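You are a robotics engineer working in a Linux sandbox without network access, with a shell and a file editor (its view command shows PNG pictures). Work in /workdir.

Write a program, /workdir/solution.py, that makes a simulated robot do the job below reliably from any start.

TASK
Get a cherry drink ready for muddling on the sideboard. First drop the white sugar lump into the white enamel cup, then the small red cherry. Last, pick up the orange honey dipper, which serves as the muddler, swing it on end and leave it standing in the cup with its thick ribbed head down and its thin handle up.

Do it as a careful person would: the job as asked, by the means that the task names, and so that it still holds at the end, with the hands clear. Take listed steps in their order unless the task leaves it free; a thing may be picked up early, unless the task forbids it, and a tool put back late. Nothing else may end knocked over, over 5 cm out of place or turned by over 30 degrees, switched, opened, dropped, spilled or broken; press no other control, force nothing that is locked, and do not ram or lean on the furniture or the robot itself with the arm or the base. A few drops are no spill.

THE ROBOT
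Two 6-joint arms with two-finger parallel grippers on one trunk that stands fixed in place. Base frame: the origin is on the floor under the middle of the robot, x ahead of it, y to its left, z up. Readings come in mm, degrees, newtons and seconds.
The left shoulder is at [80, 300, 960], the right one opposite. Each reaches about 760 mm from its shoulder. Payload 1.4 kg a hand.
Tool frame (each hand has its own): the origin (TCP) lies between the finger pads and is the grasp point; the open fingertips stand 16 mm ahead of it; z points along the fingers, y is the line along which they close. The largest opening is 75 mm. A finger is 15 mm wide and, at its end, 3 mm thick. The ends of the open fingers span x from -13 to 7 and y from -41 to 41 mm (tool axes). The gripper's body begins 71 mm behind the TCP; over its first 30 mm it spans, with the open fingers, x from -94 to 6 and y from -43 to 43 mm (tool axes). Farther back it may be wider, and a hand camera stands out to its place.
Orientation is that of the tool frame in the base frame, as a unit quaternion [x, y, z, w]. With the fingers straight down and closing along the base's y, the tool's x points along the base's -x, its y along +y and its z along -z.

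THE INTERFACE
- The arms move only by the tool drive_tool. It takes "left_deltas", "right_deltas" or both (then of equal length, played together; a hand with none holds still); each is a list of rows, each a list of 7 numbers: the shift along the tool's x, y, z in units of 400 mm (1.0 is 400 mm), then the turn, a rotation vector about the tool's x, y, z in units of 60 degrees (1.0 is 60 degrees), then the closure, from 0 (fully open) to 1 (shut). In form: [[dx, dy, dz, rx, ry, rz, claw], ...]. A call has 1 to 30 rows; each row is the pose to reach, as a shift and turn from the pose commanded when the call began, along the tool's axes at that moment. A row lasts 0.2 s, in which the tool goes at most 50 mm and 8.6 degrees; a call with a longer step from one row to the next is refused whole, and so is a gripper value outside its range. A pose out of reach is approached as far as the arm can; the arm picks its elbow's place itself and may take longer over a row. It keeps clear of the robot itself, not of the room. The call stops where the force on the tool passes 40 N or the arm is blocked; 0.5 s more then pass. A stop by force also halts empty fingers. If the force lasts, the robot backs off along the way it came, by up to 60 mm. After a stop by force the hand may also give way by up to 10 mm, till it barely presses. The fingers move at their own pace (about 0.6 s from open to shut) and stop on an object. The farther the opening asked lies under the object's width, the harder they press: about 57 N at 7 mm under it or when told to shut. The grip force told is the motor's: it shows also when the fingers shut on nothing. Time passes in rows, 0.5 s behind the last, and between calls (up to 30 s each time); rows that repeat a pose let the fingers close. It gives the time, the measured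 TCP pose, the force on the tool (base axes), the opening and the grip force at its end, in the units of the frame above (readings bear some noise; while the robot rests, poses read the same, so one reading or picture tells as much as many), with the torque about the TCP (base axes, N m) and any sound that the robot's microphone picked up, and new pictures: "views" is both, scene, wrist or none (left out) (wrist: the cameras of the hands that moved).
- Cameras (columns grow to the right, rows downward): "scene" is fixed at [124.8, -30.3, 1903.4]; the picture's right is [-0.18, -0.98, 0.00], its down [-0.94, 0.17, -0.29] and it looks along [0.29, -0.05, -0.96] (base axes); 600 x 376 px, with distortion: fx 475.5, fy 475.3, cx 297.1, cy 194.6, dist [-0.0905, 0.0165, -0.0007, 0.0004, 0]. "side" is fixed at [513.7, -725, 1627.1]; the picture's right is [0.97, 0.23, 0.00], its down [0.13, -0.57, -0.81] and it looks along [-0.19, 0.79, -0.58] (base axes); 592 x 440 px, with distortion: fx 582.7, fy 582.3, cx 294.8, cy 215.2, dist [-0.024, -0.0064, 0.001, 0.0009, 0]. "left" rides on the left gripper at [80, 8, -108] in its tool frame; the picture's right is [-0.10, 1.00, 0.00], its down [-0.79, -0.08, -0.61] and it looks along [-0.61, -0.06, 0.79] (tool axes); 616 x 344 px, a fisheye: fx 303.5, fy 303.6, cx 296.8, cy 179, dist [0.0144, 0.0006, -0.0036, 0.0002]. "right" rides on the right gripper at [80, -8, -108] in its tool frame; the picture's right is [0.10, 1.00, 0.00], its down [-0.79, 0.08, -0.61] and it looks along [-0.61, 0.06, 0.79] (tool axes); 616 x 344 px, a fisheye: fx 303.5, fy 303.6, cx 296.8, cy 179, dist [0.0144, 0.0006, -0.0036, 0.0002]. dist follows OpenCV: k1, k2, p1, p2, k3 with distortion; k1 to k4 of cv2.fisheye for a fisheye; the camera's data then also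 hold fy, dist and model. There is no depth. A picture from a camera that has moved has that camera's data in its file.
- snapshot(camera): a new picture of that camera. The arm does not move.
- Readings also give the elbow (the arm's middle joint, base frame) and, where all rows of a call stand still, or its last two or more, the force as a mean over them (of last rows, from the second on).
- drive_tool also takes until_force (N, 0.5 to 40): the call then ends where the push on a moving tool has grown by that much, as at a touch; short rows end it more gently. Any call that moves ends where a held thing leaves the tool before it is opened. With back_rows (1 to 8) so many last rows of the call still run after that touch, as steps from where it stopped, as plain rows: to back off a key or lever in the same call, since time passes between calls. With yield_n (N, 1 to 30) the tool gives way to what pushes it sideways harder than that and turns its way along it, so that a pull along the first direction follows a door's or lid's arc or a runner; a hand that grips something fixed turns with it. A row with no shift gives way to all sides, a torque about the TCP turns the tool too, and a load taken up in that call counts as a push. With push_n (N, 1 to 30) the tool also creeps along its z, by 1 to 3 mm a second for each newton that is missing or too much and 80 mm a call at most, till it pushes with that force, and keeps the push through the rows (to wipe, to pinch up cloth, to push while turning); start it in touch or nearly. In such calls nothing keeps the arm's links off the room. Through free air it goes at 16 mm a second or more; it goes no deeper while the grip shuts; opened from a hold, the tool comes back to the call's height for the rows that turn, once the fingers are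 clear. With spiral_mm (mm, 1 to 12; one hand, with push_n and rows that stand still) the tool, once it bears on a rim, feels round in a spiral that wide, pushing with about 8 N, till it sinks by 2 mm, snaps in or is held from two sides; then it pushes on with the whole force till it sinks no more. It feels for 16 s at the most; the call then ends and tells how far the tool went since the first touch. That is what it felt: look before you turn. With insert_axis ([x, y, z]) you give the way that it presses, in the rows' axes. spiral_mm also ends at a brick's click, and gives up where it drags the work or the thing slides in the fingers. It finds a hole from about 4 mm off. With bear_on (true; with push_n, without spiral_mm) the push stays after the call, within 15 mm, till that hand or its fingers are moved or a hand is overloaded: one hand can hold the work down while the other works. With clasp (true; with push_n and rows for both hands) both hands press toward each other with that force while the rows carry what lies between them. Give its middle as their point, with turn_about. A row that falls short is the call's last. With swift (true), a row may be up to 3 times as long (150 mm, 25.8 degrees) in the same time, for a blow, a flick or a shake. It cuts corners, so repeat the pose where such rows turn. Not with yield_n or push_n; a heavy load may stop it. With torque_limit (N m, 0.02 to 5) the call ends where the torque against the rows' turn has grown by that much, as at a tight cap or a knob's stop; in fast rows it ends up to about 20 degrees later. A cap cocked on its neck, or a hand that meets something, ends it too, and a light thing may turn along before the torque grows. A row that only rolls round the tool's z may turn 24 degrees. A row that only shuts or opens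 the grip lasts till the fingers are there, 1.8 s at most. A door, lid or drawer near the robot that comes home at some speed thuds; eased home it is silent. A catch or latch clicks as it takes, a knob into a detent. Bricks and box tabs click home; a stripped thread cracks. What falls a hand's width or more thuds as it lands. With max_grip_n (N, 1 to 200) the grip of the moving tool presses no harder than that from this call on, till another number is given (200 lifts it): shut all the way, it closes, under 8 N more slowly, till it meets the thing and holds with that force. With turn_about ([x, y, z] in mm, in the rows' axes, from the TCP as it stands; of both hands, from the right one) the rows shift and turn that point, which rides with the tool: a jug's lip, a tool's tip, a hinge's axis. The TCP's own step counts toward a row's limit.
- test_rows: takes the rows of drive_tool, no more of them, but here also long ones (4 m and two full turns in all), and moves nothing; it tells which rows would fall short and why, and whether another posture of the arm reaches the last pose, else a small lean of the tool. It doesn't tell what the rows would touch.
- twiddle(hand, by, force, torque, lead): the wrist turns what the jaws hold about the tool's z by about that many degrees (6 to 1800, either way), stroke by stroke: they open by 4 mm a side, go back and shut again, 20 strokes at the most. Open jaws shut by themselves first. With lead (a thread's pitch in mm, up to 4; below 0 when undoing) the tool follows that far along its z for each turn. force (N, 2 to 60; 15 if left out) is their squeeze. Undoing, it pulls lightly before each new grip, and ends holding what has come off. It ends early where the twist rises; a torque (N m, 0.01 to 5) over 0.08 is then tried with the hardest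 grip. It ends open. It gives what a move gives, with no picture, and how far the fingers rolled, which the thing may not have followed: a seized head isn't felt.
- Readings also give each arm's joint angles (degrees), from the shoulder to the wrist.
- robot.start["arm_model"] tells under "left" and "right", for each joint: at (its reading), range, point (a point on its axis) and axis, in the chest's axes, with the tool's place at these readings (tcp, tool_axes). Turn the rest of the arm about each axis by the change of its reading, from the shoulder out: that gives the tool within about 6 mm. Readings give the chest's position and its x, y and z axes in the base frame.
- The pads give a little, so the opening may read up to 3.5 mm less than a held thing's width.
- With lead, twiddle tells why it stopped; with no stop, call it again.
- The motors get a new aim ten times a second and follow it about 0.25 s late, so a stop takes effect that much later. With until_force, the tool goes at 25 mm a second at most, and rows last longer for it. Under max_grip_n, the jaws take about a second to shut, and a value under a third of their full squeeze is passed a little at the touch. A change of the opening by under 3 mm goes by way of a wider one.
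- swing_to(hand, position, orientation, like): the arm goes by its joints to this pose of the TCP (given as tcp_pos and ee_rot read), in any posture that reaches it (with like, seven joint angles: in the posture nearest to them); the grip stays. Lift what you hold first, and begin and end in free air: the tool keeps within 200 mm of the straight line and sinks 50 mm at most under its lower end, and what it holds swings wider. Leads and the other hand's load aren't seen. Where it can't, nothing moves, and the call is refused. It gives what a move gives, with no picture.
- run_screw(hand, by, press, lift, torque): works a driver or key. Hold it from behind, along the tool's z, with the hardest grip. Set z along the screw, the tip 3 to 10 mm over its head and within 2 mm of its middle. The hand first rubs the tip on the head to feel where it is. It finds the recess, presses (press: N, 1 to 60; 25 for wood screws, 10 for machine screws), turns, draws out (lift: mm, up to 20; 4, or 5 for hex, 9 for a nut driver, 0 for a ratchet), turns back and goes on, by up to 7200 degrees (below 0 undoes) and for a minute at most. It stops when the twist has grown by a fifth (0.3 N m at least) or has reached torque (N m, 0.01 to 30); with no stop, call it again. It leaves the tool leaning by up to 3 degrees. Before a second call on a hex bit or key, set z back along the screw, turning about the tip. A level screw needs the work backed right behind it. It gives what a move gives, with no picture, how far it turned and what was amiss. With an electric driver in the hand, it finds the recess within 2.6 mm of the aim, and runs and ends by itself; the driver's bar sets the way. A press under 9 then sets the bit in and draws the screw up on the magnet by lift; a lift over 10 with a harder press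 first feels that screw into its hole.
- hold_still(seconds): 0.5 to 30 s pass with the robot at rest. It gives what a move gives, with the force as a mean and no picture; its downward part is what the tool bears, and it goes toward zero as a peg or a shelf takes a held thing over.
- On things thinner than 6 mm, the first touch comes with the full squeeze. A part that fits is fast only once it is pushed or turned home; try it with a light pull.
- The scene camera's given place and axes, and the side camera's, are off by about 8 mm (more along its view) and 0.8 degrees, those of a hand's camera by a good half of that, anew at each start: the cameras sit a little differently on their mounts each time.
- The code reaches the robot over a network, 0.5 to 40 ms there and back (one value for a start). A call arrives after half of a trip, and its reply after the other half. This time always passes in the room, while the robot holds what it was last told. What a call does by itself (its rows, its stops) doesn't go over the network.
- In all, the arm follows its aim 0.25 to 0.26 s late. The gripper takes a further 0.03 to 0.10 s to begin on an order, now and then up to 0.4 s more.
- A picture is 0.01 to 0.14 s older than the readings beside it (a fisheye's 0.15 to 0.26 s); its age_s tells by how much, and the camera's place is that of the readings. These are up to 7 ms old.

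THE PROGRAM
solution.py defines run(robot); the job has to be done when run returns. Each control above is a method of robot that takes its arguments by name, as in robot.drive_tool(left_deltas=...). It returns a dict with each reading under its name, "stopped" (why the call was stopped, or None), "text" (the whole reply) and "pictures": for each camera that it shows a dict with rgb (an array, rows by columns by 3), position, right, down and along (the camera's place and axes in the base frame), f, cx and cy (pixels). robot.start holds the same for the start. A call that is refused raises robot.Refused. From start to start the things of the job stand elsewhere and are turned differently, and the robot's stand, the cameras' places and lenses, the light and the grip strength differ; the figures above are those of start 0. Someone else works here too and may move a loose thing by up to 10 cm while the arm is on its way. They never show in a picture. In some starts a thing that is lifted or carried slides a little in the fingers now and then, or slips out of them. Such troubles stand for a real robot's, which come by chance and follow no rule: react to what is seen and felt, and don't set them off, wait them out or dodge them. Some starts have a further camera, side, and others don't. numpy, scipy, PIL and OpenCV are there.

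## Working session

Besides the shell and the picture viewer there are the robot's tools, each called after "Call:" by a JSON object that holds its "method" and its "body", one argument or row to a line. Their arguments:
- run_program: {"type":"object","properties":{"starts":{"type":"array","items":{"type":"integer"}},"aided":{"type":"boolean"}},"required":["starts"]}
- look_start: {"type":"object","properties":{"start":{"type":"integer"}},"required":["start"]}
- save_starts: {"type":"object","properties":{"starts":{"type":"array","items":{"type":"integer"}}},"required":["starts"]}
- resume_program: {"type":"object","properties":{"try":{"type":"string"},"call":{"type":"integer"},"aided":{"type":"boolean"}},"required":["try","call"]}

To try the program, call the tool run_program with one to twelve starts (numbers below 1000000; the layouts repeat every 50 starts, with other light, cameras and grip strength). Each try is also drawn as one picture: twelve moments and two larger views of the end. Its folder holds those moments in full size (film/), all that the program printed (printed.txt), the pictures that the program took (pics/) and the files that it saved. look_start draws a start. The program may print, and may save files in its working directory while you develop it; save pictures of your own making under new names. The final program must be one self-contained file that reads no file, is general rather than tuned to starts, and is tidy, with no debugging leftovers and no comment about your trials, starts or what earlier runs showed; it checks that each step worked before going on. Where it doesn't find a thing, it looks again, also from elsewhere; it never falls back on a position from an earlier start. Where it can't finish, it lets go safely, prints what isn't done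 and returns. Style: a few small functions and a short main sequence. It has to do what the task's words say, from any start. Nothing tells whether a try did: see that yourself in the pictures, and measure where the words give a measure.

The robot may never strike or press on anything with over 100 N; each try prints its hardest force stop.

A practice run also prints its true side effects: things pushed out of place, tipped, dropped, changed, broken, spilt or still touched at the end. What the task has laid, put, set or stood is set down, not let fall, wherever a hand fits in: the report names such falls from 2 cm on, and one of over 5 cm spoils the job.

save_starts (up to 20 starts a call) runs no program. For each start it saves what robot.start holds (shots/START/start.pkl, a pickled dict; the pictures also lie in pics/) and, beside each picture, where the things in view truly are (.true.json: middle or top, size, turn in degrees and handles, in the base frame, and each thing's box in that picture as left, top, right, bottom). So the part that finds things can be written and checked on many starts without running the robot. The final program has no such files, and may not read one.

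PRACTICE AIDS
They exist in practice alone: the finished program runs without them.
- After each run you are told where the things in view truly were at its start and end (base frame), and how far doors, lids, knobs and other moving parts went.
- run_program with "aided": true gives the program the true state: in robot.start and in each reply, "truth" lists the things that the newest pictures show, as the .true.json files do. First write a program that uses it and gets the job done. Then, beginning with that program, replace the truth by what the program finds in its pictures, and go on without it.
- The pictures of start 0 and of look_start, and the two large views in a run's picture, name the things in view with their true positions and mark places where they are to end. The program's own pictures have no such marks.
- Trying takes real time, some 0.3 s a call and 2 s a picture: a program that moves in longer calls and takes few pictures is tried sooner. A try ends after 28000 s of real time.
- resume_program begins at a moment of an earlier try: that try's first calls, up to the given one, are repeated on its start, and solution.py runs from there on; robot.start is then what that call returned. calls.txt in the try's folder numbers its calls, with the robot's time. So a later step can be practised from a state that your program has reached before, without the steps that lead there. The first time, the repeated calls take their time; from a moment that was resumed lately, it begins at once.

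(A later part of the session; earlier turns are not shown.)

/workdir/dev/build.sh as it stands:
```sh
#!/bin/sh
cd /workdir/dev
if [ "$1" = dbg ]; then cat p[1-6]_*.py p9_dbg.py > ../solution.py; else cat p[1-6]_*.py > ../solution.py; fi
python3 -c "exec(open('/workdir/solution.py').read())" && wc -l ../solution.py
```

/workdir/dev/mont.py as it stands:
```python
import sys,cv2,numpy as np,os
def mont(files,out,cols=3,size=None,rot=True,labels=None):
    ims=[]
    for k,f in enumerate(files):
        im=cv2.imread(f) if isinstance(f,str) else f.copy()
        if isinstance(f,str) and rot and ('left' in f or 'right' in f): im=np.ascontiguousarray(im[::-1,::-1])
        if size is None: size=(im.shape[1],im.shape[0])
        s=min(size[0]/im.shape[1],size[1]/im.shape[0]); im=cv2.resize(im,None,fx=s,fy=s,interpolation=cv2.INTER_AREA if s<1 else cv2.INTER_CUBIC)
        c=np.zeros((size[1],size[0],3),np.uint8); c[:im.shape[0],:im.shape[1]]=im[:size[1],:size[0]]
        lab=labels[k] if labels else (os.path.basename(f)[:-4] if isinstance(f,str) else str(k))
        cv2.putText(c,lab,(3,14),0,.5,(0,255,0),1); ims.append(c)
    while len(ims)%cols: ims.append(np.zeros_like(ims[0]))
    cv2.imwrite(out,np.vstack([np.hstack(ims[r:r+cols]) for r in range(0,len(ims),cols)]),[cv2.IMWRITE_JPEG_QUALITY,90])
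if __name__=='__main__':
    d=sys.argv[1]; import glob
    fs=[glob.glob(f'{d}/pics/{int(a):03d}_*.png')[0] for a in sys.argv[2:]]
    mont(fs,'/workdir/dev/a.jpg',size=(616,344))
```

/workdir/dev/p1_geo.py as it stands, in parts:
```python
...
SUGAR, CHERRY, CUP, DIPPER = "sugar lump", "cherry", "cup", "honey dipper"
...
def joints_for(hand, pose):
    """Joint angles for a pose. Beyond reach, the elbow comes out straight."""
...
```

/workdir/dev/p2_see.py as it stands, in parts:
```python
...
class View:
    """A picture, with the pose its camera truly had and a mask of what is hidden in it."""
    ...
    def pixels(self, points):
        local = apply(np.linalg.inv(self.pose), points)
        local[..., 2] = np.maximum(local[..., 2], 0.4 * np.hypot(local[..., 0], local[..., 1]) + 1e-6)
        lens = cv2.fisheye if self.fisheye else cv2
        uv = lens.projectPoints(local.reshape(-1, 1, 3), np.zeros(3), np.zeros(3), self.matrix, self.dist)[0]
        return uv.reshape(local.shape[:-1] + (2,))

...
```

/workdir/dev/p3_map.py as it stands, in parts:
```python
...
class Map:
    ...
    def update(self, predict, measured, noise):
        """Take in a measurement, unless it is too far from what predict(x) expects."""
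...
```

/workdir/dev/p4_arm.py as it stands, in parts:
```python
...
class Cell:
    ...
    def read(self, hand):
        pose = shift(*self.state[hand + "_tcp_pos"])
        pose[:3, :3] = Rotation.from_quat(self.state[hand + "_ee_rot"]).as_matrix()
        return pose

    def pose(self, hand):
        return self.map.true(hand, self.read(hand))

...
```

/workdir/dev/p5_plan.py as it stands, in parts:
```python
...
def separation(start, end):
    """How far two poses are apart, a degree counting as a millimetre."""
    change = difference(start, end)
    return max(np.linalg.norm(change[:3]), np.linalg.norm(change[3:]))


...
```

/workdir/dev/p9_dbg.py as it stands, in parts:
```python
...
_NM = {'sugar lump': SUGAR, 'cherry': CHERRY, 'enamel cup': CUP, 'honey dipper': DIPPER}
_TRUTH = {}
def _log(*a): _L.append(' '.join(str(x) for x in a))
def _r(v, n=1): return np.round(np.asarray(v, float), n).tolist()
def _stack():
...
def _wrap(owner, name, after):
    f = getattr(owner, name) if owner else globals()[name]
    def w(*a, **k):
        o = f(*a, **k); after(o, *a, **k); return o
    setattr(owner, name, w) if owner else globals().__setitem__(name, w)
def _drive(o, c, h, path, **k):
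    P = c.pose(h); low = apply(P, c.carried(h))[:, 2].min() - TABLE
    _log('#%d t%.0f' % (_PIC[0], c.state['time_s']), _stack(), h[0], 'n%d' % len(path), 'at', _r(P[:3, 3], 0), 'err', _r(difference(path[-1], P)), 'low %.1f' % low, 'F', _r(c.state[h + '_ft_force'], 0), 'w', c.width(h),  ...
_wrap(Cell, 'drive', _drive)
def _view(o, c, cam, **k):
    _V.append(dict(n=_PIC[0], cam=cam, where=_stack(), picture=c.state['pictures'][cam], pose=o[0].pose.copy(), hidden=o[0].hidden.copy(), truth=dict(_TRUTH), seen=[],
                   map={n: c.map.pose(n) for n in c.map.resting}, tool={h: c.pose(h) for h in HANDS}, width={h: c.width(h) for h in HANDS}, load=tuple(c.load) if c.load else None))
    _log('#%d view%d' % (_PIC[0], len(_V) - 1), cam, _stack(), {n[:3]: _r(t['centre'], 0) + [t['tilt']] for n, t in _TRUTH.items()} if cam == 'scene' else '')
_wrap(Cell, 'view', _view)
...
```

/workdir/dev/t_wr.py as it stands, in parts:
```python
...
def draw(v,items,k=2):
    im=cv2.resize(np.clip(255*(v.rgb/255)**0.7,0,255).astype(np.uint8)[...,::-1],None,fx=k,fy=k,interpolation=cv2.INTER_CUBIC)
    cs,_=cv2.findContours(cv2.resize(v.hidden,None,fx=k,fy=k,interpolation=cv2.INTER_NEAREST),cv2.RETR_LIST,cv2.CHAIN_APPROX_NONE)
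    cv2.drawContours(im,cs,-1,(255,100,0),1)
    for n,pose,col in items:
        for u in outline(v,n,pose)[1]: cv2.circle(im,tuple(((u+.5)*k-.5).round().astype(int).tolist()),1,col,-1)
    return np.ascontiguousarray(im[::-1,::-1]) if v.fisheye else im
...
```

```bash
cd /workdir && cut -c1-170 runs/006_start0/log.txt | sed -n '98,116p'; sed -n '16p;44,45p' runs/006_start0/calls.txt | cut -c1-400
```

```text
PLAN honey dipper left direct 61 cost 2.7 tilt -20 bank -15 [-65.0, 52.0, 38.0, 96.0, -24.0, 113.0]
PLAN honey dipper left direct 61 cost 2.7 tilt -20 bank -15 [-65.0, 52.0, 38.0, 96.0, -24.0, 113.0]
#116 t108 travel<pick_up l n29 at [408.0, -40.0, 1002.0] err [86.7, 41.0, -2.9, -34.2, -6.6, 55.2] low 91.6 F [-1.0, 2.0, -2.0] w 27.4 0.0  
#117 t109 reach<travel<pick_up l n14 at [396.0, -45.0, 1000.0] err [74.4, 35.9, -5.5, -29.7, -5.8, 47.3] low 89.5 F [3.0, -4.0, 2.0] w 27.4 0.0  
#118 t110 reach<travel<pick_up l n9 at [388.0, -46.0, 998.0] err [51.4, 28.2, -6.2, -21.2, -4.2, 33.5] low 88.0 F [3.0, -7.0, 3.0] w 27.4 0.0  
#119 t111 reach<travel<pick_up l n9 at [382.0, -49.0, 998.0] err [47.3, 25.4, -5.8, -19.9, -4.0, 30.3] low 88.4 F [4.0, -6.0, 2.0] w 27.4 0.0  
#120 t112 reach<travel<pick_up l n6 at [375.0, -50.0, 997.0] err [29.4, 17.9, -5.3, -12.8, -2.8, 19.1] low 88.0 F [6.0, -10.0, 3.0] w 27.4 0.1  
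#121 t113 reach<travel<pick_up l n6 at [369.0, -52.0, 996.0] err [26.2, 17.1, -6.2, -11.8, -2.5, 17.2] low 87.2 F [2.0, -3.0, 1.0] w 27.4 0.0  
SETBACK the left hand does not get to its place
#122 t114 set_opening l n1 at [369.0, -52.0, 996.0] err [-0.1, -0.0, 0.1, 0.0, 0.0, 0.0] low 85.8 F [4.0, -5.0, 2.0] w 54.8 0.1  
#123 t115 set_opening r n1 at [261.0, -300.0, 1009.0] err [0.0, 0.0, 0.0, 0.0, 0.0, 0.0] low 103.0 F [1.0, -1.0, 1.0] w 55.3 0.0  
PLAN honey dipper left direct 61 cost 2.7 tilt -20 bank -15 [-65.0, 52.0, 38.0, 96.0, -24.0, 113.0]
PLAN honey dipper left direct 61 cost 2.7 tilt -20 bank -15 [-65.0, 52.0, 38.0, 96.0, -24.0, 113.0]
#124 t117 travel<pick_up l n8 at [364.0, -52.0, 999.0] err [42.8, 29.8, -9.2, -19.4, -4.4, 28.1] low 90.4 F [-3.0, 8.0, -5.0] w 37.2 0.1  
#125 t118 reach<travel<pick_up l n7 at [362.0, -53.0, 999.0] err [40.7, 28.1, -9.1, -18.9, -4.2, 26.3] low 91.0 F [3.0, -5.0, 3.0] w 28.2 0.1  
#126 t118 reach<travel<pick_up l n6 at [360.0, -55.0, 998.0] err [30.4, 20.9, -8.4, -14.1, -3.1, 19.2] low 90.1 F [1.0, -3.0, 1.0] w 28.2 0.0  
#127 t119 reach<travel<pick_up l n5 at [356.0, -57.0, 997.0] err [27.0, 19.4, -9.0, -13.2, -3.0, 17.4] low 89.6 F [2.0, -3.0, 1.0] w 28.2 0.0  
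#128 t120 reach<travel<pick_up l n4 at [353.0, -56.0, 995.0] err [17.7, 15.9, -8.7, -8.6, -2.1, 11.6] low 87.9 F [-1.0, 3.0, -2.0] w 28.2 0.0  
#129 t121 reach<travel<pick_up l n4 at [351.0, -57.0, 996.0] err [17.1, 13.9, -7.1, -8.9, -2.2, 11.1] low 88.8 F [3.0, -4.0, -0.0] w 28.2 0.1  
16 18.4 s drive_tool
44 47.4 s drive_tool
45 48.4 s drive_tool
```

```bash
cd /workdir && python3 - <<'EOF'
s=open('dev/p9_dbg.py').read()
s=s.replace("_wrap(Cell, 'drive', _drive)","""    if separation(path[-1], P) > 16 and not o: _log('   SHORT', [l for l in c.state['text'].split('\\n') if not l.startswith(('left_', 'right_', 'chest', 'time_s'))][:3], _r(joints_for(h, P), 0), _r(joints_for(h, path[-1]), 0), c.state[h + '_joint angles'])
_wrap(Cell, 'drive', _drive)""")
s=s.replace("def _r(v, n=1): return np.round(np.asarray(v, float), n).tolist()","def _r(v, n=1): return '(' + ' '.join('%.*f' % (n, x) for x in np.ravel(v)) + ')'")
s=s.replace("{n[:3]: _r(t['centre'], 0) + [t['tilt']] for n, t in _TRUTH.items()} if cam == 'scene' else '')","'T:' + ' '.join(n[:3] + _r(t['centre'] + [t['tilt']], 0) for n, t in _TRUTH.items() if _PREV.get(n) != t['centre']))\n    _PREV.update({n: t['centre'] for n, t in _TRUTH.items()})").replace("_TRUTH = {}","_TRUTH, _PREV = {}, {}")
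s=s.replace("'STOP ' + o if o","'STOP ' + o[8:90] if o")
open('dev/p9_dbg.py','w').write(s)
EOF
dev/build.sh dbg
```

```text
1083 ../solution.py
```

Call:
{"method": "run_program", "body": {
  "starts": [3],
  "aided": true
}}

```text
start 3: the program ran to its end; ended at 241 s after 237 calls; force stops 0; side effects: none; picture: runs/007_start3/film.png
truly, at the start (base frame, mm): sugar lump middle [385.0, 140.0, 896.0], turned 50.0 degrees; enamel cup middle [445.0, 40.0, 925.0], turned 7.0 degrees; cherry middle [532.0, 119.0, 900.0], turned 45.0 degrees; honey dipper middle [454.0, -194.0, 906.0], turned 80.0 degrees; boiled potato middle [436.0, -340.0, 913.0], turned 72.0 degrees; boiled potato dish middle [496.0, -340.0, 902.0], turned -90.0 degrees; boiled potato middle [496.0, -340.0, 913.0], turned 99.0 degrees; right sideboard drawer middle [488.0, -320.0, 774.0], slid to 0.0 (shut 0.0, open 256.0); left sideboard drawer middle [488.0, 220.0, 774.0], slid to 0.0 (shut 0.0, open 256.0); boiled potato middle [556.0, -340.0, 913.0], turned 81.0 degrees; ricer saucer middle [513.0, -490.0, 910.0], turned -90.0 degrees; potato ricer middle [529.0, -490.0, 983.0], turned -90.0 degrees
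truly, at the end (base frame, mm): sugar lump middle [453.0, 38.0, 900.0], turned 71.0 degrees; enamel cup middle [445.0, 40.0, 925.0], turned 7.0 degrees; cherry middle [453.0, 42.0, 916.0], turned 73.0 degrees; honey dipper middle [344.0, -126.0, 904.0], turned 163.0 degrees; boiled potato middle [436.0, -340.0, 913.0], turned 72.0 degrees; boiled potato middle [496.0, -340.0, 913.0], turned 99.0 degrees; boiled potato dish middle [496.0, -340.0, 902.0], turned -90.0 degrees; boiled potato middle [556.0, -340.0, 913.0], turned 81.0 degrees; right sideboard drawer middle [488.0, -320.0, 774.0], slid to 0.0 (shut 0.0, open 256.0); left sideboard drawer middle [488.0, 220.0, 774.0], slid to 0.0 (shut 0.0, open 256.0); ricer saucer middle [513.0, -490.0, 910.0], turned -90.0 degrees; potato ricer middle [529.0, -490.0, 983.0], turned -90.0 degrees
truly, parts that move: right sideboard drawer slides from 0 (shut) to 256 (open) mm: 0 at the start, 0 to 0 on the way, 0 at the end; left sideboard drawer slides from 0 (shut) to 256 (open) mm: 0 at the start, 0 to 0 on the way, 0 at the end; potato ricer lever turns from 0 (shut) to 98 (open) degrees: 98 at the start, 98 to 98 on the way, 98 at the end; nutmeg drawer slides from 0 (shut) to 98 (open) mm: 0 at the start, 0 to 0 on the way, 0 at the end; cinnamon drawer slides from 0 (shut) to 98 (open) mm: 0 at the start, 0 to 0 on the way, 0 at the end; vanilla drawer slides from 0 (shut) to 98 (open) mm: 0 at the start, 0 to 0 on the way, 0 at the end; star anise drawer slides from 0 (shut) to 98 (open) mm: 0 at the start, 0 to 0 on the way, 0 at the end
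honey dipper: the right hand does not get to its place
honey dipper: the honey dipper is not where it was
honey dipper: the honey dipper is not where it was
honey dipper: the honey dipper is not where it was
honey dipper: the honey dipper is not where it was
honey dipper: the honey dipper is not where it was
Not done: the honey dipper is not in the cup.
```

```bash
cd /workdir && grep -B1 SHORT runs/007_start3/log.txt | cut -c1-520 | head -20; grep -n -A70 "PLAN honey" runs/007_start3/log.txt | cut -c1-170 | tail -48
```

```text
#150 t145 travel<sight_cup<stand_in r n13 at (447 -144 1009) err (55.4 -131.3 -27.0 -23.4 5.3 54.7) low 92.9 F (-4 -3 -3) w 9.4 37.5  
   SHORT ['right hand out of reach, approached as far as the arm can: row 3 (row 3: joint 4 at its end (1 is at the shoulder); short by 13.0 mm and 6.0 degrees)', "right joints allow a turn about the tool's z of: [0.0, -70.0]"] (31 38 36 101 12 -43) (41 45 14 108 6 24) [31.5, 36.9, 0.0, 50.0, 86.5, 101.6, -41.5]
#151 t145 reach<travel<sight_cup r n12 at (444 -140 1008) err (51.8 -126.6 -28.0 -22.4 5.1 52.1) low 90.5 F (-8 -6 -6) w 9.4 38.0  
   SHORT ['right hand out of reach, approached as far as the arm can: row 1 (row 1: joint 4 at its end (1 is at the shoulder); short by 6.0 mm and 2.0 degrees)', "right joints allow a turn about the tool's z of: [0.0, -80.0]"] (31 38 36 101 12 -40) (41 45 14 108 6 24) [31.9, 37.0, 0.0, 49.9, 86.5, 101.1, -38.5]
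#152 t146 reach<travel<sight_cup r n10 at (441 -130 1010) err (38.6 -91.2 -20.2 -16.1 2.8 37.5) low 89.2 F (-5 -4 -4) w 9.4 37.3  
   SHORT ['right hand out of reach, approached as far as the arm can: row 2 (row 2: joint 4 at its end (1 is at the shoulder); short by 12.0 mm and 5.0 degrees)', "right joints allow a turn about the tool's z of: [0.0, -80.0]"] (32 38 34 101 11 -35) (39 46 14 109 6 11) [32.7, 37.2, 0.0, 48.6, 86.4, 100.5, -33.4]
#153 t147 reach<travel<sight_cup r n9 at (435 -121 1009) err (33.0 -84.2 -21.4 -14.7 2.7 34.3) low 85.9 F (-3 -3 -2) w 9.5 38.2  
   SHORT ['right hand out of reach, approached as far as the arm can: row 2 (row 2: joint 4 at its end (1 is at the shoulder); short by 13.0 mm and 5.0 degrees)', "right joints allow a turn about the tool's z of: [10.0, -90.0]"] (33 38 34 101 10 -30) (39 45 14 109 6 12) [33.4, 37.2, 0.0, 48.4, 86.4, 99.5, -28.5]
#154 t148 reach<travel<sight_cup r n6 at (431 -109 1012) err (22.3 -53.0 -12.8 -9.1 0.8 21.8) low 85.5 F (-5 -5 -4) w 9.5 37.6  
   SHORT ['right hand out of reach, approached as far as the arm can: row 2 (row 2: joint 4 at its end (1 is at the shoulder); short by 13.0 mm and 5.0 degrees)', "right joints allow a turn about the tool's z of: [10.0, -90.0]"] (33 38 33 101 10 -24) (37 44 18 108 7 2) [34.2, 37.4, 0.0, 46.8, 86.4, 98.9, -22.9]
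#155 t149 reach<travel<sight_cup r n6 at (423 -97 1012) err (15.6 -45.3 -14.2 -7.8 1.0 17.7) low 82.6 F (-3 -2 -3) w 9.5 37.4  
   SHORT ['right hand out of reach, approached as far as the arm can: row 2 (row 2: joint 4 at its end (1 is at the shoulder); short by 7.0 mm and 2.0 degrees)', "right joints allow a turn about the tool's z of: [140.0, -100.0]"] (35 38 32 101 9 -17) (38 43 19 107 7 5) [35.3, 37.5, 0.0, 46.4, 86.3, 98.2, -15.8]
180-#193 t193 set_opening l n1 at (299 -118 912) err (-0.1 0.3 -2.4 -0.1 0.3 -0.2) low 4.6 F (-1 -1 0) w 54.5 0.3  
181-#194 t195 rise l n5 at (261 -113 988) err (2.4 0.6 -14.1 1.5 1.2 -0.1) low 79.1 F (0 2 -3) w 54.5 0.1  
182-#195 t195 set_opening r n1 at (252 -297 1016) err (0.0 0.0 0.0 0.0 0.0 0.0) low 109.2 F (3 -0 1) w 55.1 0.0  
183-#196 t196 rise<travel<park l n1 at (255 -112 1003) err (0.4 0.3 0.4 -0.2 -0.1 0.1) low 94.5 F (1 5 -5) w 54.5 0.1  
184-#197 t200 travel<park<search l n16 at (260 301 1013) err (0.4 0.6 3.3 -0.5 -0.8 0.1) low 106.9 F (2 -2 3) w 54.5 0.1  
185-#198 view65 scene look<search T: | hon e0.1 s0.98 | cup e0.2 s0.93
186-#199 view66 side look<search T: | hon e4.6 s0.56 | cup e0.6 s0.92
187:PLAN honey dipper left direct 61 cost 1.5 tilt 48 bank 5 (-70 32 73 47 -41 -44)
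188:PLAN honey dipper left direct 61 cost 1.5 tilt 48 bank 5 (-70 32 73 47 -41 -44)
189-#200 t205 travel<pick_up l n17 at (257 -119 1005) err (-2.4 2.0 3.3 -0.3 0.3 -0.3) low 98.6 F (1 0 0) w 27.7 0.1  
190-#201 view67 scene look<pick_up T: | hon e0.2 s1.00 | cup e0.2 s0.93
191-#202 view68 side look<pick_up T: | hon e4.5 s0.55 | cup e0.4 s0.92
192-#204 view69 left look<pick_up T: | hon e1.2 s0.89 | cup e0.4 s0.79
193-#205 t208 reach<pick_up l n3 at (282 -121 958) err (0.1 -3.9 5.2 -0.8 -0.7 0.2) low 52.2 F (-1 -1 3) w 27.7 0.2  
194-#206 t209 reach<pick_up l n1 at (281 -119 952) err (-0.7 -0.4 -1.9 0.1 0.2 -0.2) low 45.7 F (-1 -3 1) w 27.7 0.1  
195-#208 view70 left look<pick_up T: | hon e1.8 s0.82 | cup e0.5 s0.54
196-#209 t211 reach<pick_up l n2 at (295 -117 928) err (1.5 1.3 2.1 0.0 -0.3 0.4) low 21.7 F (-0 -2 1) w 27.7 0.2  
197-#211 view71 left look<pick_up T: | hon e1.3 s0.83
198-   MISSING {'cup'}
199-SETBACK the honey dipper is not where it was
200-#212 t213 set_opening l n1 at (295 -117 928) err (0.3 -0.1 -0.8 -0.0 0.1 0.1) low 20.4 F (-1 2 1) w 54.7 0.1  
201-#213 t215 rise l n5 at (262 -114 987) err (0.9 2.3 -14.5 1.7 1.3 -0.2) low 78.6 F (0 -1 -2) w 54.7 0.0  
202-#214 t216 set_opening r n1 at (252 -297 1015) err (0.0 0.0 0.0 0.0 0.0 0.0) low 108.9 F (2 0 1) w 55.1 0.0  
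203-#215 t216 rise<travel<park l n1 at (256 -115 1003) err (-0.2 -0.6 0.4 -0.1 -0.1 -0.0) low 94.5 F (1 2 -3) w 54.7 0.0  
204-#216 t220 travel<park<search l n16 at (263 299 1013) err (2.6 -1.2 3.0 -0.4 -0.9 0.0) low 106.7 F (3 -2 -1) w 54.7 0.1  
205-#217 view72 scene look<search T: | hon e0.6 s0.98 | cup e0.2 s0.93
206-#218 view73 side look<search T: | hon e5.3 s0.59 | cup e0.3 s0.94
207:PLAN honey dipper left direct 61 cost 1.5 tilt 48 bank 5 (-71 33 71 49 -42 -47)
208:PLAN honey dipper left direct 61 cost 1.5 tilt 48 bank 5 (-71 33 71 49 -42 -47)
209-#219 t226 travel<pick_up l n17 at (254 -120 1003) err (-3.9 2.9 0.9 -0.2 1.1 -0.2) low 96.1 F (-0 5 -1) w 28.3 0.0  
210-#220 view74 scene look<pick_up T: | hon e0.6 s0.97 | cup e0.1 s0.93
211-#221 view75 side look<pick_up T: | hon e2.8 s0.57 | cup e0.3 s0.94
212-#223 view76 left look<pick_up T: | hon e1.0 s0.88 | cup e0.2 s0.79
213-#224 t228 reach<pick_up l n3 at (279 -123 960) err (-1.8 -4.9 7.3 -1.2 -0.5 -0.1) low 54.3 F (-1 -3 3) w 28.3 0.1  
214-#225 t229 reach<pick_up l n1 at (281 -119 954) err (0.5 0.3 -0.6 0.2 -0.2 0.3) low 47.5 F (0 -2 2) w 28.3 0.1  
215-#227 view77 left look<pick_up T: | hon e1.2 s0.82 | cup e0.3 s0.54
216-#228 t232 reach<pick_up l n2 at (294 -117 926) err (1.1 1.4 0.3 0.3 -0.3 0.1) low 19.8 F (-1 -3 2) w 28.3 0.0  
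217-#230 view78 left look<pick_up T: | hon e2.2 s0.87
218-   MISSING {'cup'}
219-SETBACK the honey dipper is not where it was
220-#231 t234 set_opening l n1 at (293 -117 925) err (-0.5 0.7 -2.4 0.2 -0.0 -0.1) low 17.1 F (0 -1 1) w 55.4 0.0  
221-#232 t235 rise l n5 at (260 -116 989) err (2.2 1.4 -12.6 1.5 1.0 -0.2) low 80.6 F (1 -2 -2) w 55.4 0.0  
222-#233 t236 set_opening r n1 at (251 -297 1015) err (0.0 0.0 0.0 0.0 0.0 0.0) low 108.8 F (1 1 -0) w 55.1 0.1  
223-#234 t237 rise<travel<park l n1 at (254 -116 1006) err (0.1 -0.3 3.7 -0.4 -0.0 0.1) low 97.9 F (0 2 -3) w 55.4 0.1  
224-#235 t241 travel<park l n16 at (262 301 1012) err (2.3 1.1 1.8 -0.2 -1.2 0.2) low 105.6 F (3 -1 2) w 55.4 0.1  
225-#236 view79 scene look T: | hon e0.6 s0.98 | cup e0.1 s0.93
226-#237 view80 side look T: | hon e5.4 s0.59 | cup e0.4 s0.92
227-CPU 28
```

```bash
cd /workdir && cat > dev/vw.py <<'EOF'
import sys,glob; sys.path.insert(0,'/workdir/dev')
from t_wr import *
def load(run): return pickle.load(open(glob.glob(f'/workdir/runs/{run}*')[0]+'/views.pkl' if '/' not in run else run+'/views.pkl','rb'))
def mkview(d):
    v=View(d['picture'],d['pose']); v.hidden=d['hidden'].copy(); return v
def show(d,plain=False,W=150):
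    v=mkview(d); items=[(n,P,(0,0,255)) for n,P in d['map'].items()]+[(n,v.pose@P,(0,255,0)) for n,P,s in d['seen']]
    if d['load']: items.append((d['load'][1],d['tool'][d['load'][0]]@d['load'][2],(255,255,0)))
    if plain: items=[]; v.hidden[:]=0
    k=1 if v.fisheye else 3
    im=draw(v,items,2 if v.fisheye else 3)
    if not v.fisheye and CUP in d['map']:
        c=v.pixels([d['map'][CUP][:3,3]+[0,0,25]])[0]; im=cv2.getRectSubPix(im,(int(W*1.79)*3,W*3),tuple(c*3))
    return im
if __name__=='__main__':
    V=load(sys.argv[1]); plain='p' in sys.argv[2:]; ks=[int(a) for a in sys.argv[2:] if a!='p']
    mont([show(V[k],plain) for k in ks],'/workdir/dev/a.jpg',cols=3 if len(ks)>4 else 2,size=(500,280) if len(ks)>4 else (700,391),labels=['%d %s %s'%(k,V[k]['cam'],V[k]['where']) for k in ks])
EOF
python3 dev/vw.py 007_start3 70 71 22 36 46 47; grep -n "view4[0-9]" runs/007_start3/log.txt | cut -c1-150
```

```text
97:#116 view40 right calibrate<bring_in<pick_up T:
99:#119 view41 right look<calibrate<bring_in T: | hon e8.5 s0.79 | cup e9.5 s0.92
101:#122 view42 right look<calibrate<bring_in T:
103:#125 view43 right look<calibrate<bring_in T: | cup e3.1 s0.94 | hon e2.6 s0.84
107:#127 view44 scene look<pick_up T: | cup e1.1 s0.93
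108:#128 view45 side look<pick_up T: | hon e2.3 s0.83
109:#130 view46 right look<pick_up T: | hon e2.1 s0.87
112:#134 view47 right look<pick_up T: | hon e2.8 s0.76
117:#140 view48 right look<pick_up T: | hon e2.9 s0.74
119:#143 view49 right look<pick_up T: | hon e2.3 s0.58
```

View /workdir/dev/a.jpg

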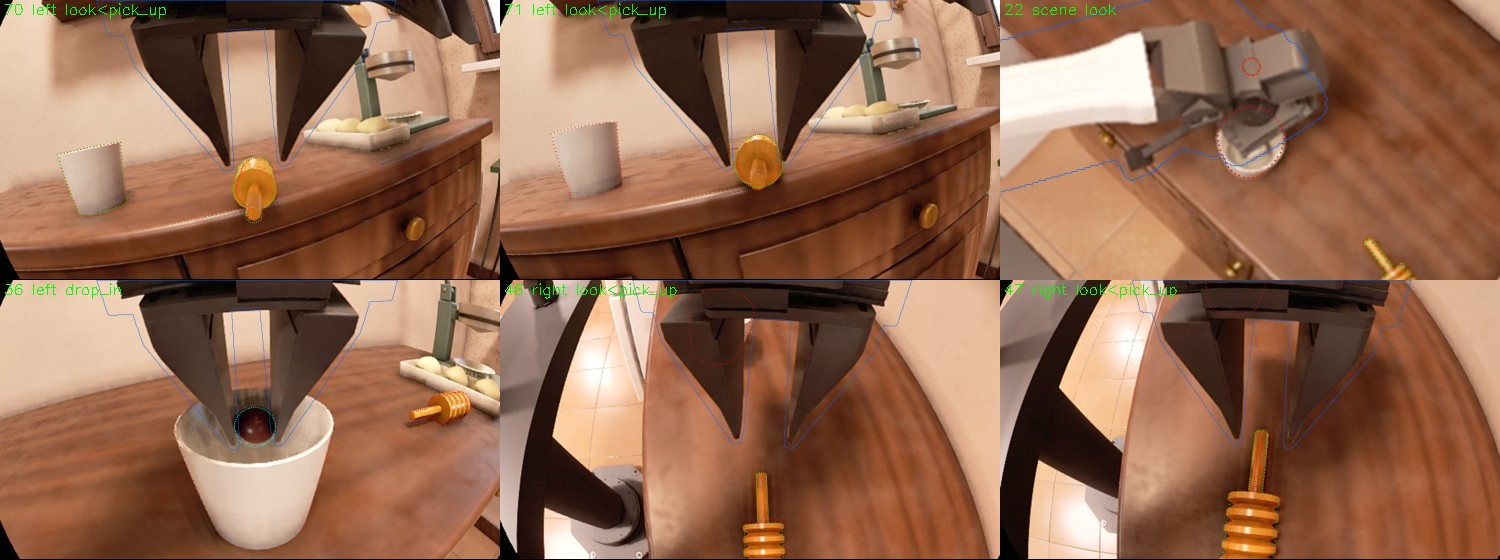

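```bash
cd /workdir && wc -l dev/p*.py && cat dev/p1_geo.py
```

```text
  188 dev/p1_geo.py
  197 dev/p2_see.py
   71 dev/p3_map.py
  153 dev/p4_arm.py
  207 dev/p5_plan.py
  204 dev/p6_job.py
   63 dev/p9_dbg.py
 1083 total
"""Drop the sugar lump and the cherry into the cup, then stand the honey dipper in it, head down.

Units are mm, degrees and newtons. A pose is a 4x4 matrix in the base frame, and most
functions take whole arrays of poses. The arms and cameras are not quite where they are
read, so a Kalman filter learns their errors along with the places of the things.
"""
from collections import namedtuple

import cv2
import numpy as np
from scipy.ndimage import binary_erosion, binary_opening, gaussian_filter1d, map_coordinates
from scipy.optimize import least_squares
from scipy.spatial import cKDTree
from scipy.spatial.transform import Rotation

SUGAR, CHERRY, CUP, DIPPER = "sugar lump", "cherry", "cup", "honey dipper"
HANDS = ("left", "right")
SIDE = {"left": 1, "right": -1}
UP = np.array([0.0, 0.0, 1.0])
TABLE, FLOOR, RIM = 890.0, 897.0, 960.0  # heights of the sideboard and of the cup's floor and rim
WORK_AREA = np.array([[290.0, -450.0], [880.0, 450.0]])


# ---------------------------------------------------------------- poses and kinematics

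def shift(x=0.0, y=0.0, z=0.0):
    xyz = np.stack(np.broadcast_arrays(x, y, z), -1)
    pose = np.tile(np.eye(4), xyz.shape[:-1] + (1, 1))
    pose[..., :3, 3] = xyz
    return pose


def turn(axis, degrees):
    a = np.radians(degrees)
    i, j = {"x": (1, 2), "y": (2, 0), "z": (0, 1)}[axis]
    pose = np.tile(np.eye(4), np.shape(a) + (1, 1))
    pose[..., i, i] = pose[..., j, j] = np.cos(a)
    pose[..., j, i], pose[..., i, j] = np.sin(a), -np.sin(a)
    return pose


def placed(pose, position):
    """The pose's orientation at another position."""
    out = shift(*np.moveaxis(np.asarray(position, float), -1, 0)) @ pose
    out[..., :3, 3] = position
    return out


def nudged(pose, change):
    """The pose shifted by change[:3] and turned about its origin by the rotation vector change[3:]."""
    out = pose.copy()
    out[:3, :3] = Rotation.from_rotvec(change[3:], degrees=True).as_matrix() @ pose[:3, :3]
    out[:3, 3] += change[:3]
    return out


def difference(start, end):
    """The change that nudges one pose into another."""
    spin = Rotation.from_matrix(end[:3, :3] @ start[:3, :3].T).as_rotvec(degrees=True)
    return np.r_[end[:3, 3] - start[:3, 3], spin]


def apply(pose, points):
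    return np.asarray(points, float) @ np.swapaxes(pose[..., :3, :3], -1, -2) + pose[..., None, :3, 3]


def grid(*axes):
    return [a.ravel() for a in np.meshgrid(*axes, indexing="ij")]


def unit(vector):
    return vector / np.linalg.norm(vector, axis=-1, keepdims=True)


def heading(vector):
    return np.degrees(np.arctan2(vector[..., 1], vector[..., 0]))


def wrapped(degrees, period=360):
    return (degrees + period / 2) % period - period / 2


def attitude(yaw, tilt, bank=0.0):
    """A hand facing `yaw`, its fingers swung forward from straight down by `tilt`."""
    return turn("z", yaw) @ turn("x", bank) @ turn("y", 180 - np.asarray(tilt))


UPPER_ARM, FOREARM, WRIST = 264.0, 252.3, 74.0
WRIST_TO_TCP = shift(44, 0, 166)
JOINT_RANGE = np.array([[-100, -60, 4, -74, -88, -118], [100, 110, 161, 101.7, 88, 118]])


def arm_base(hand):
    return np.array([60.0, 300.0 * SIDE[hand], 960.0])


def pose_at(hand, joints):
    base, shoulder, elbow, pitch, yaw, roll = np.moveaxis(joints, -1, 0)
    return (shift(*arm_base(hand)) @ turn("z", base) @ shift(20) @ turn("y", shoulder) @ shift(z=UPPER_ARM)
            @ turn("y", elbow) @ shift(z=FOREARM) @ turn("y", pitch) @ shift(z=WRIST)
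            @ turn("x", yaw) @ turn("z", roll) @ WRIST_TO_TCP)


def joints_for(hand, pose):
    """Joint angles for a pose. Beyond reach, the elbow comes out straight."""
    wrist = shift(*-arm_base(hand)) @ pose @ np.linalg.inv(WRIST_TO_TCP)
    base = heading(wrist[..., :3, 3])
    w = turn("z", -base) @ wrist
    pitch = np.arctan2(w[..., 0, 2], w[..., 2, 2]) % (2 * np.pi)
    out, up = w[..., 0, 3] - 20 - WRIST * np.sin(pitch), w[..., 2, 3] - WRIST * np.cos(pitch)
    elbow = np.arccos(np.clip((out**2 + up**2 - UPPER_ARM**2 - FOREARM**2) / (2 * UPPER_ARM * FOREARM), -1, 1))
    shoulder = np.arctan2(out, up) - np.arctan2(FOREARM * np.sin(elbow), UPPER_ARM + FOREARM * np.cos(elbow))
    yaw, roll = -np.arcsin(np.clip(w[..., 1, 2], -1, 1)), np.arctan2(w[..., 1, 0], w[..., 1, 1])
    return np.degrees(np.stack([np.radians(base), shoulder, elbow, pitch - shoulder - elbow, yaw, roll], -1))


# ---------------------------------------------------------------- shapes

def rings(*sections):
    """Points on circles round the z axis, each given as (radius, z)."""
    a = np.radians(np.arange(0, 360, 12))
    return np.vstack([np.c_[r * np.cos(a), r * np.sin(a), np.full(len(a), z)] for r, z in sections])


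def box(xs, ys, zs):
    return np.stack(grid(xs, ys, zs), -1).astype(float)


def chain(*corners, step=7):
    """Points along the lines from corner to corner."""
    corners = np.array(corners, float)
    return np.vstack([np.linspace(a, b, int(np.linalg.norm(b - a) / step) + 2) for a, b in zip(corners, corners[1:])])


HEAD, HANDLE = 26.0, 74.0  # from the middle of the dipper's head to the head's faces, and to the handle's end
SHAPES = {  # convex parts
    SUGAR: [box([-9, 9], [-13.5, 13.5], [-6, 6])],
    CHERRY: [rings(*[(11.2 * np.cos(a), 10.5 * np.sin(a)) for a in np.linspace(-1.4, 1.4, 13)])],
    CUP: [rings((32, -35), (39.7, 35))],
    DIPPER: [rings((16.2, -HEAD), (16.2, HEAD)), rings((4.7, HEAD), (4.7, HANDLE))],
}
SURFACES = {
    SUGAR: box([-9, 0, 9], [-13.5, 0, 13.5], [-6, 6]),
    CHERRY: SHAPES[CHERRY][0][::7],
    CUP: rings(*np.linspace((31, -35), (38.5, 35), 11)),
    DIPPER: np.vstack([rings(*np.linspace((16, -HEAD), (16, HEAD), 7))[::2], chain((0, 0, -HEAD), (0, 0, HANDLE))]),
}
POSTURES = {  # the ways a thing can rest on the sideboard
    SUGAR: [turn("z", a) @ lie for lie in (np.eye(4), turn("y", 90), turn("x", 90)) for a in range(0, 180, 15)],
    CHERRY: [np.eye(4)],
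    CUP: [np.eye(4)],
    DIPPER: [turn("z", a) @ turn("y", 90) for a in range(0, 360, 10)],
}
CELLS = box(np.arange(*WORK_AREA[:, 0], 7), np.arange(*WORK_AREA[:, 1], 7), [TABLE + 15]).reshape(-1, 129, 3)


def resting_height(name, pose):
    return TABLE - np.min(SHAPES[name][0] @ pose[2, :3])


def finger(side, opening):
    """Points along the edges of one finger, in the tool frame."""
    pad = chain((6, 0, -68), (6, 0, 16), (-5, 0, 16), (-58, 0, -36), (-97, 0, -52), (-97, 0, -68))
    back = chain((6, 26, -68), (6, 26, -55), (6, 7, -3), (6, 3, 16), (-5, 3, 16), (-58, 12, -40), (-97, 20, -55))
    ribs = chain((6, 7, -3), (-24, 5, -3), (6, 13, -20), (-42, 9, -20), (6, 19, -36), (-58, 12, -40), (6, 26, -55), step=10)
    return (np.vstack([pad, back, ribs]) + [0, opening / 2, 0]) * [1, side, 1]


PALM = box(np.linspace(-94, 6, 7), np.linspace(-45, 45, 7), [-69, -100])
CAMERA_MOUNT = {hand: np.array([80.0, 8.0 * SIDE[hand], -108.0]) for hand in HANDS}
FINGERTIP = np.array([5.5, 1.7, 15.5])  # the corner that a hand's camera sees outermost, from the pad's plane


def hand_parts(hand, opening):
    """Points on the fingers, the palm, the camera and the wrist of a hand, in the tool frame."""
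    camera = apply(shift(*CAMERA_MOUNT[hand]) @ turn("y", -37.5), box([-12, 12], [-13, 13], [-24, 0]))
    camera = np.vstack([camera, chain(camera.mean(0), (-15, 0, -120), step=12)])
    wrist = rings((40, -120), (50, -170), (60, -240))[::3] + [-44, 0, 0]
    return [finger(1, opening), finger(-1, opening), PALM, camera, wrist]


def links(hand, pose):
    """The corners of boxes round the upper arm, the forearm and the wrist's link."""
    base, *bends = joints_for(hand, pose)[:4]
    ends = [shift(*arm_base(hand)) @ turn("z", base) @ shift(20)]
    for bend, length in zip(bends, (UPPER_ARM, FOREARM, WRIST)):
        ends.append(ends[-1] @ turn("y", bend) @ shift(z=length))
    return [apply(np.array(pair), box(*[[-42, 42]] * 3)).reshape(-1, 3) for pair in zip(ends, ends[1:])]
```

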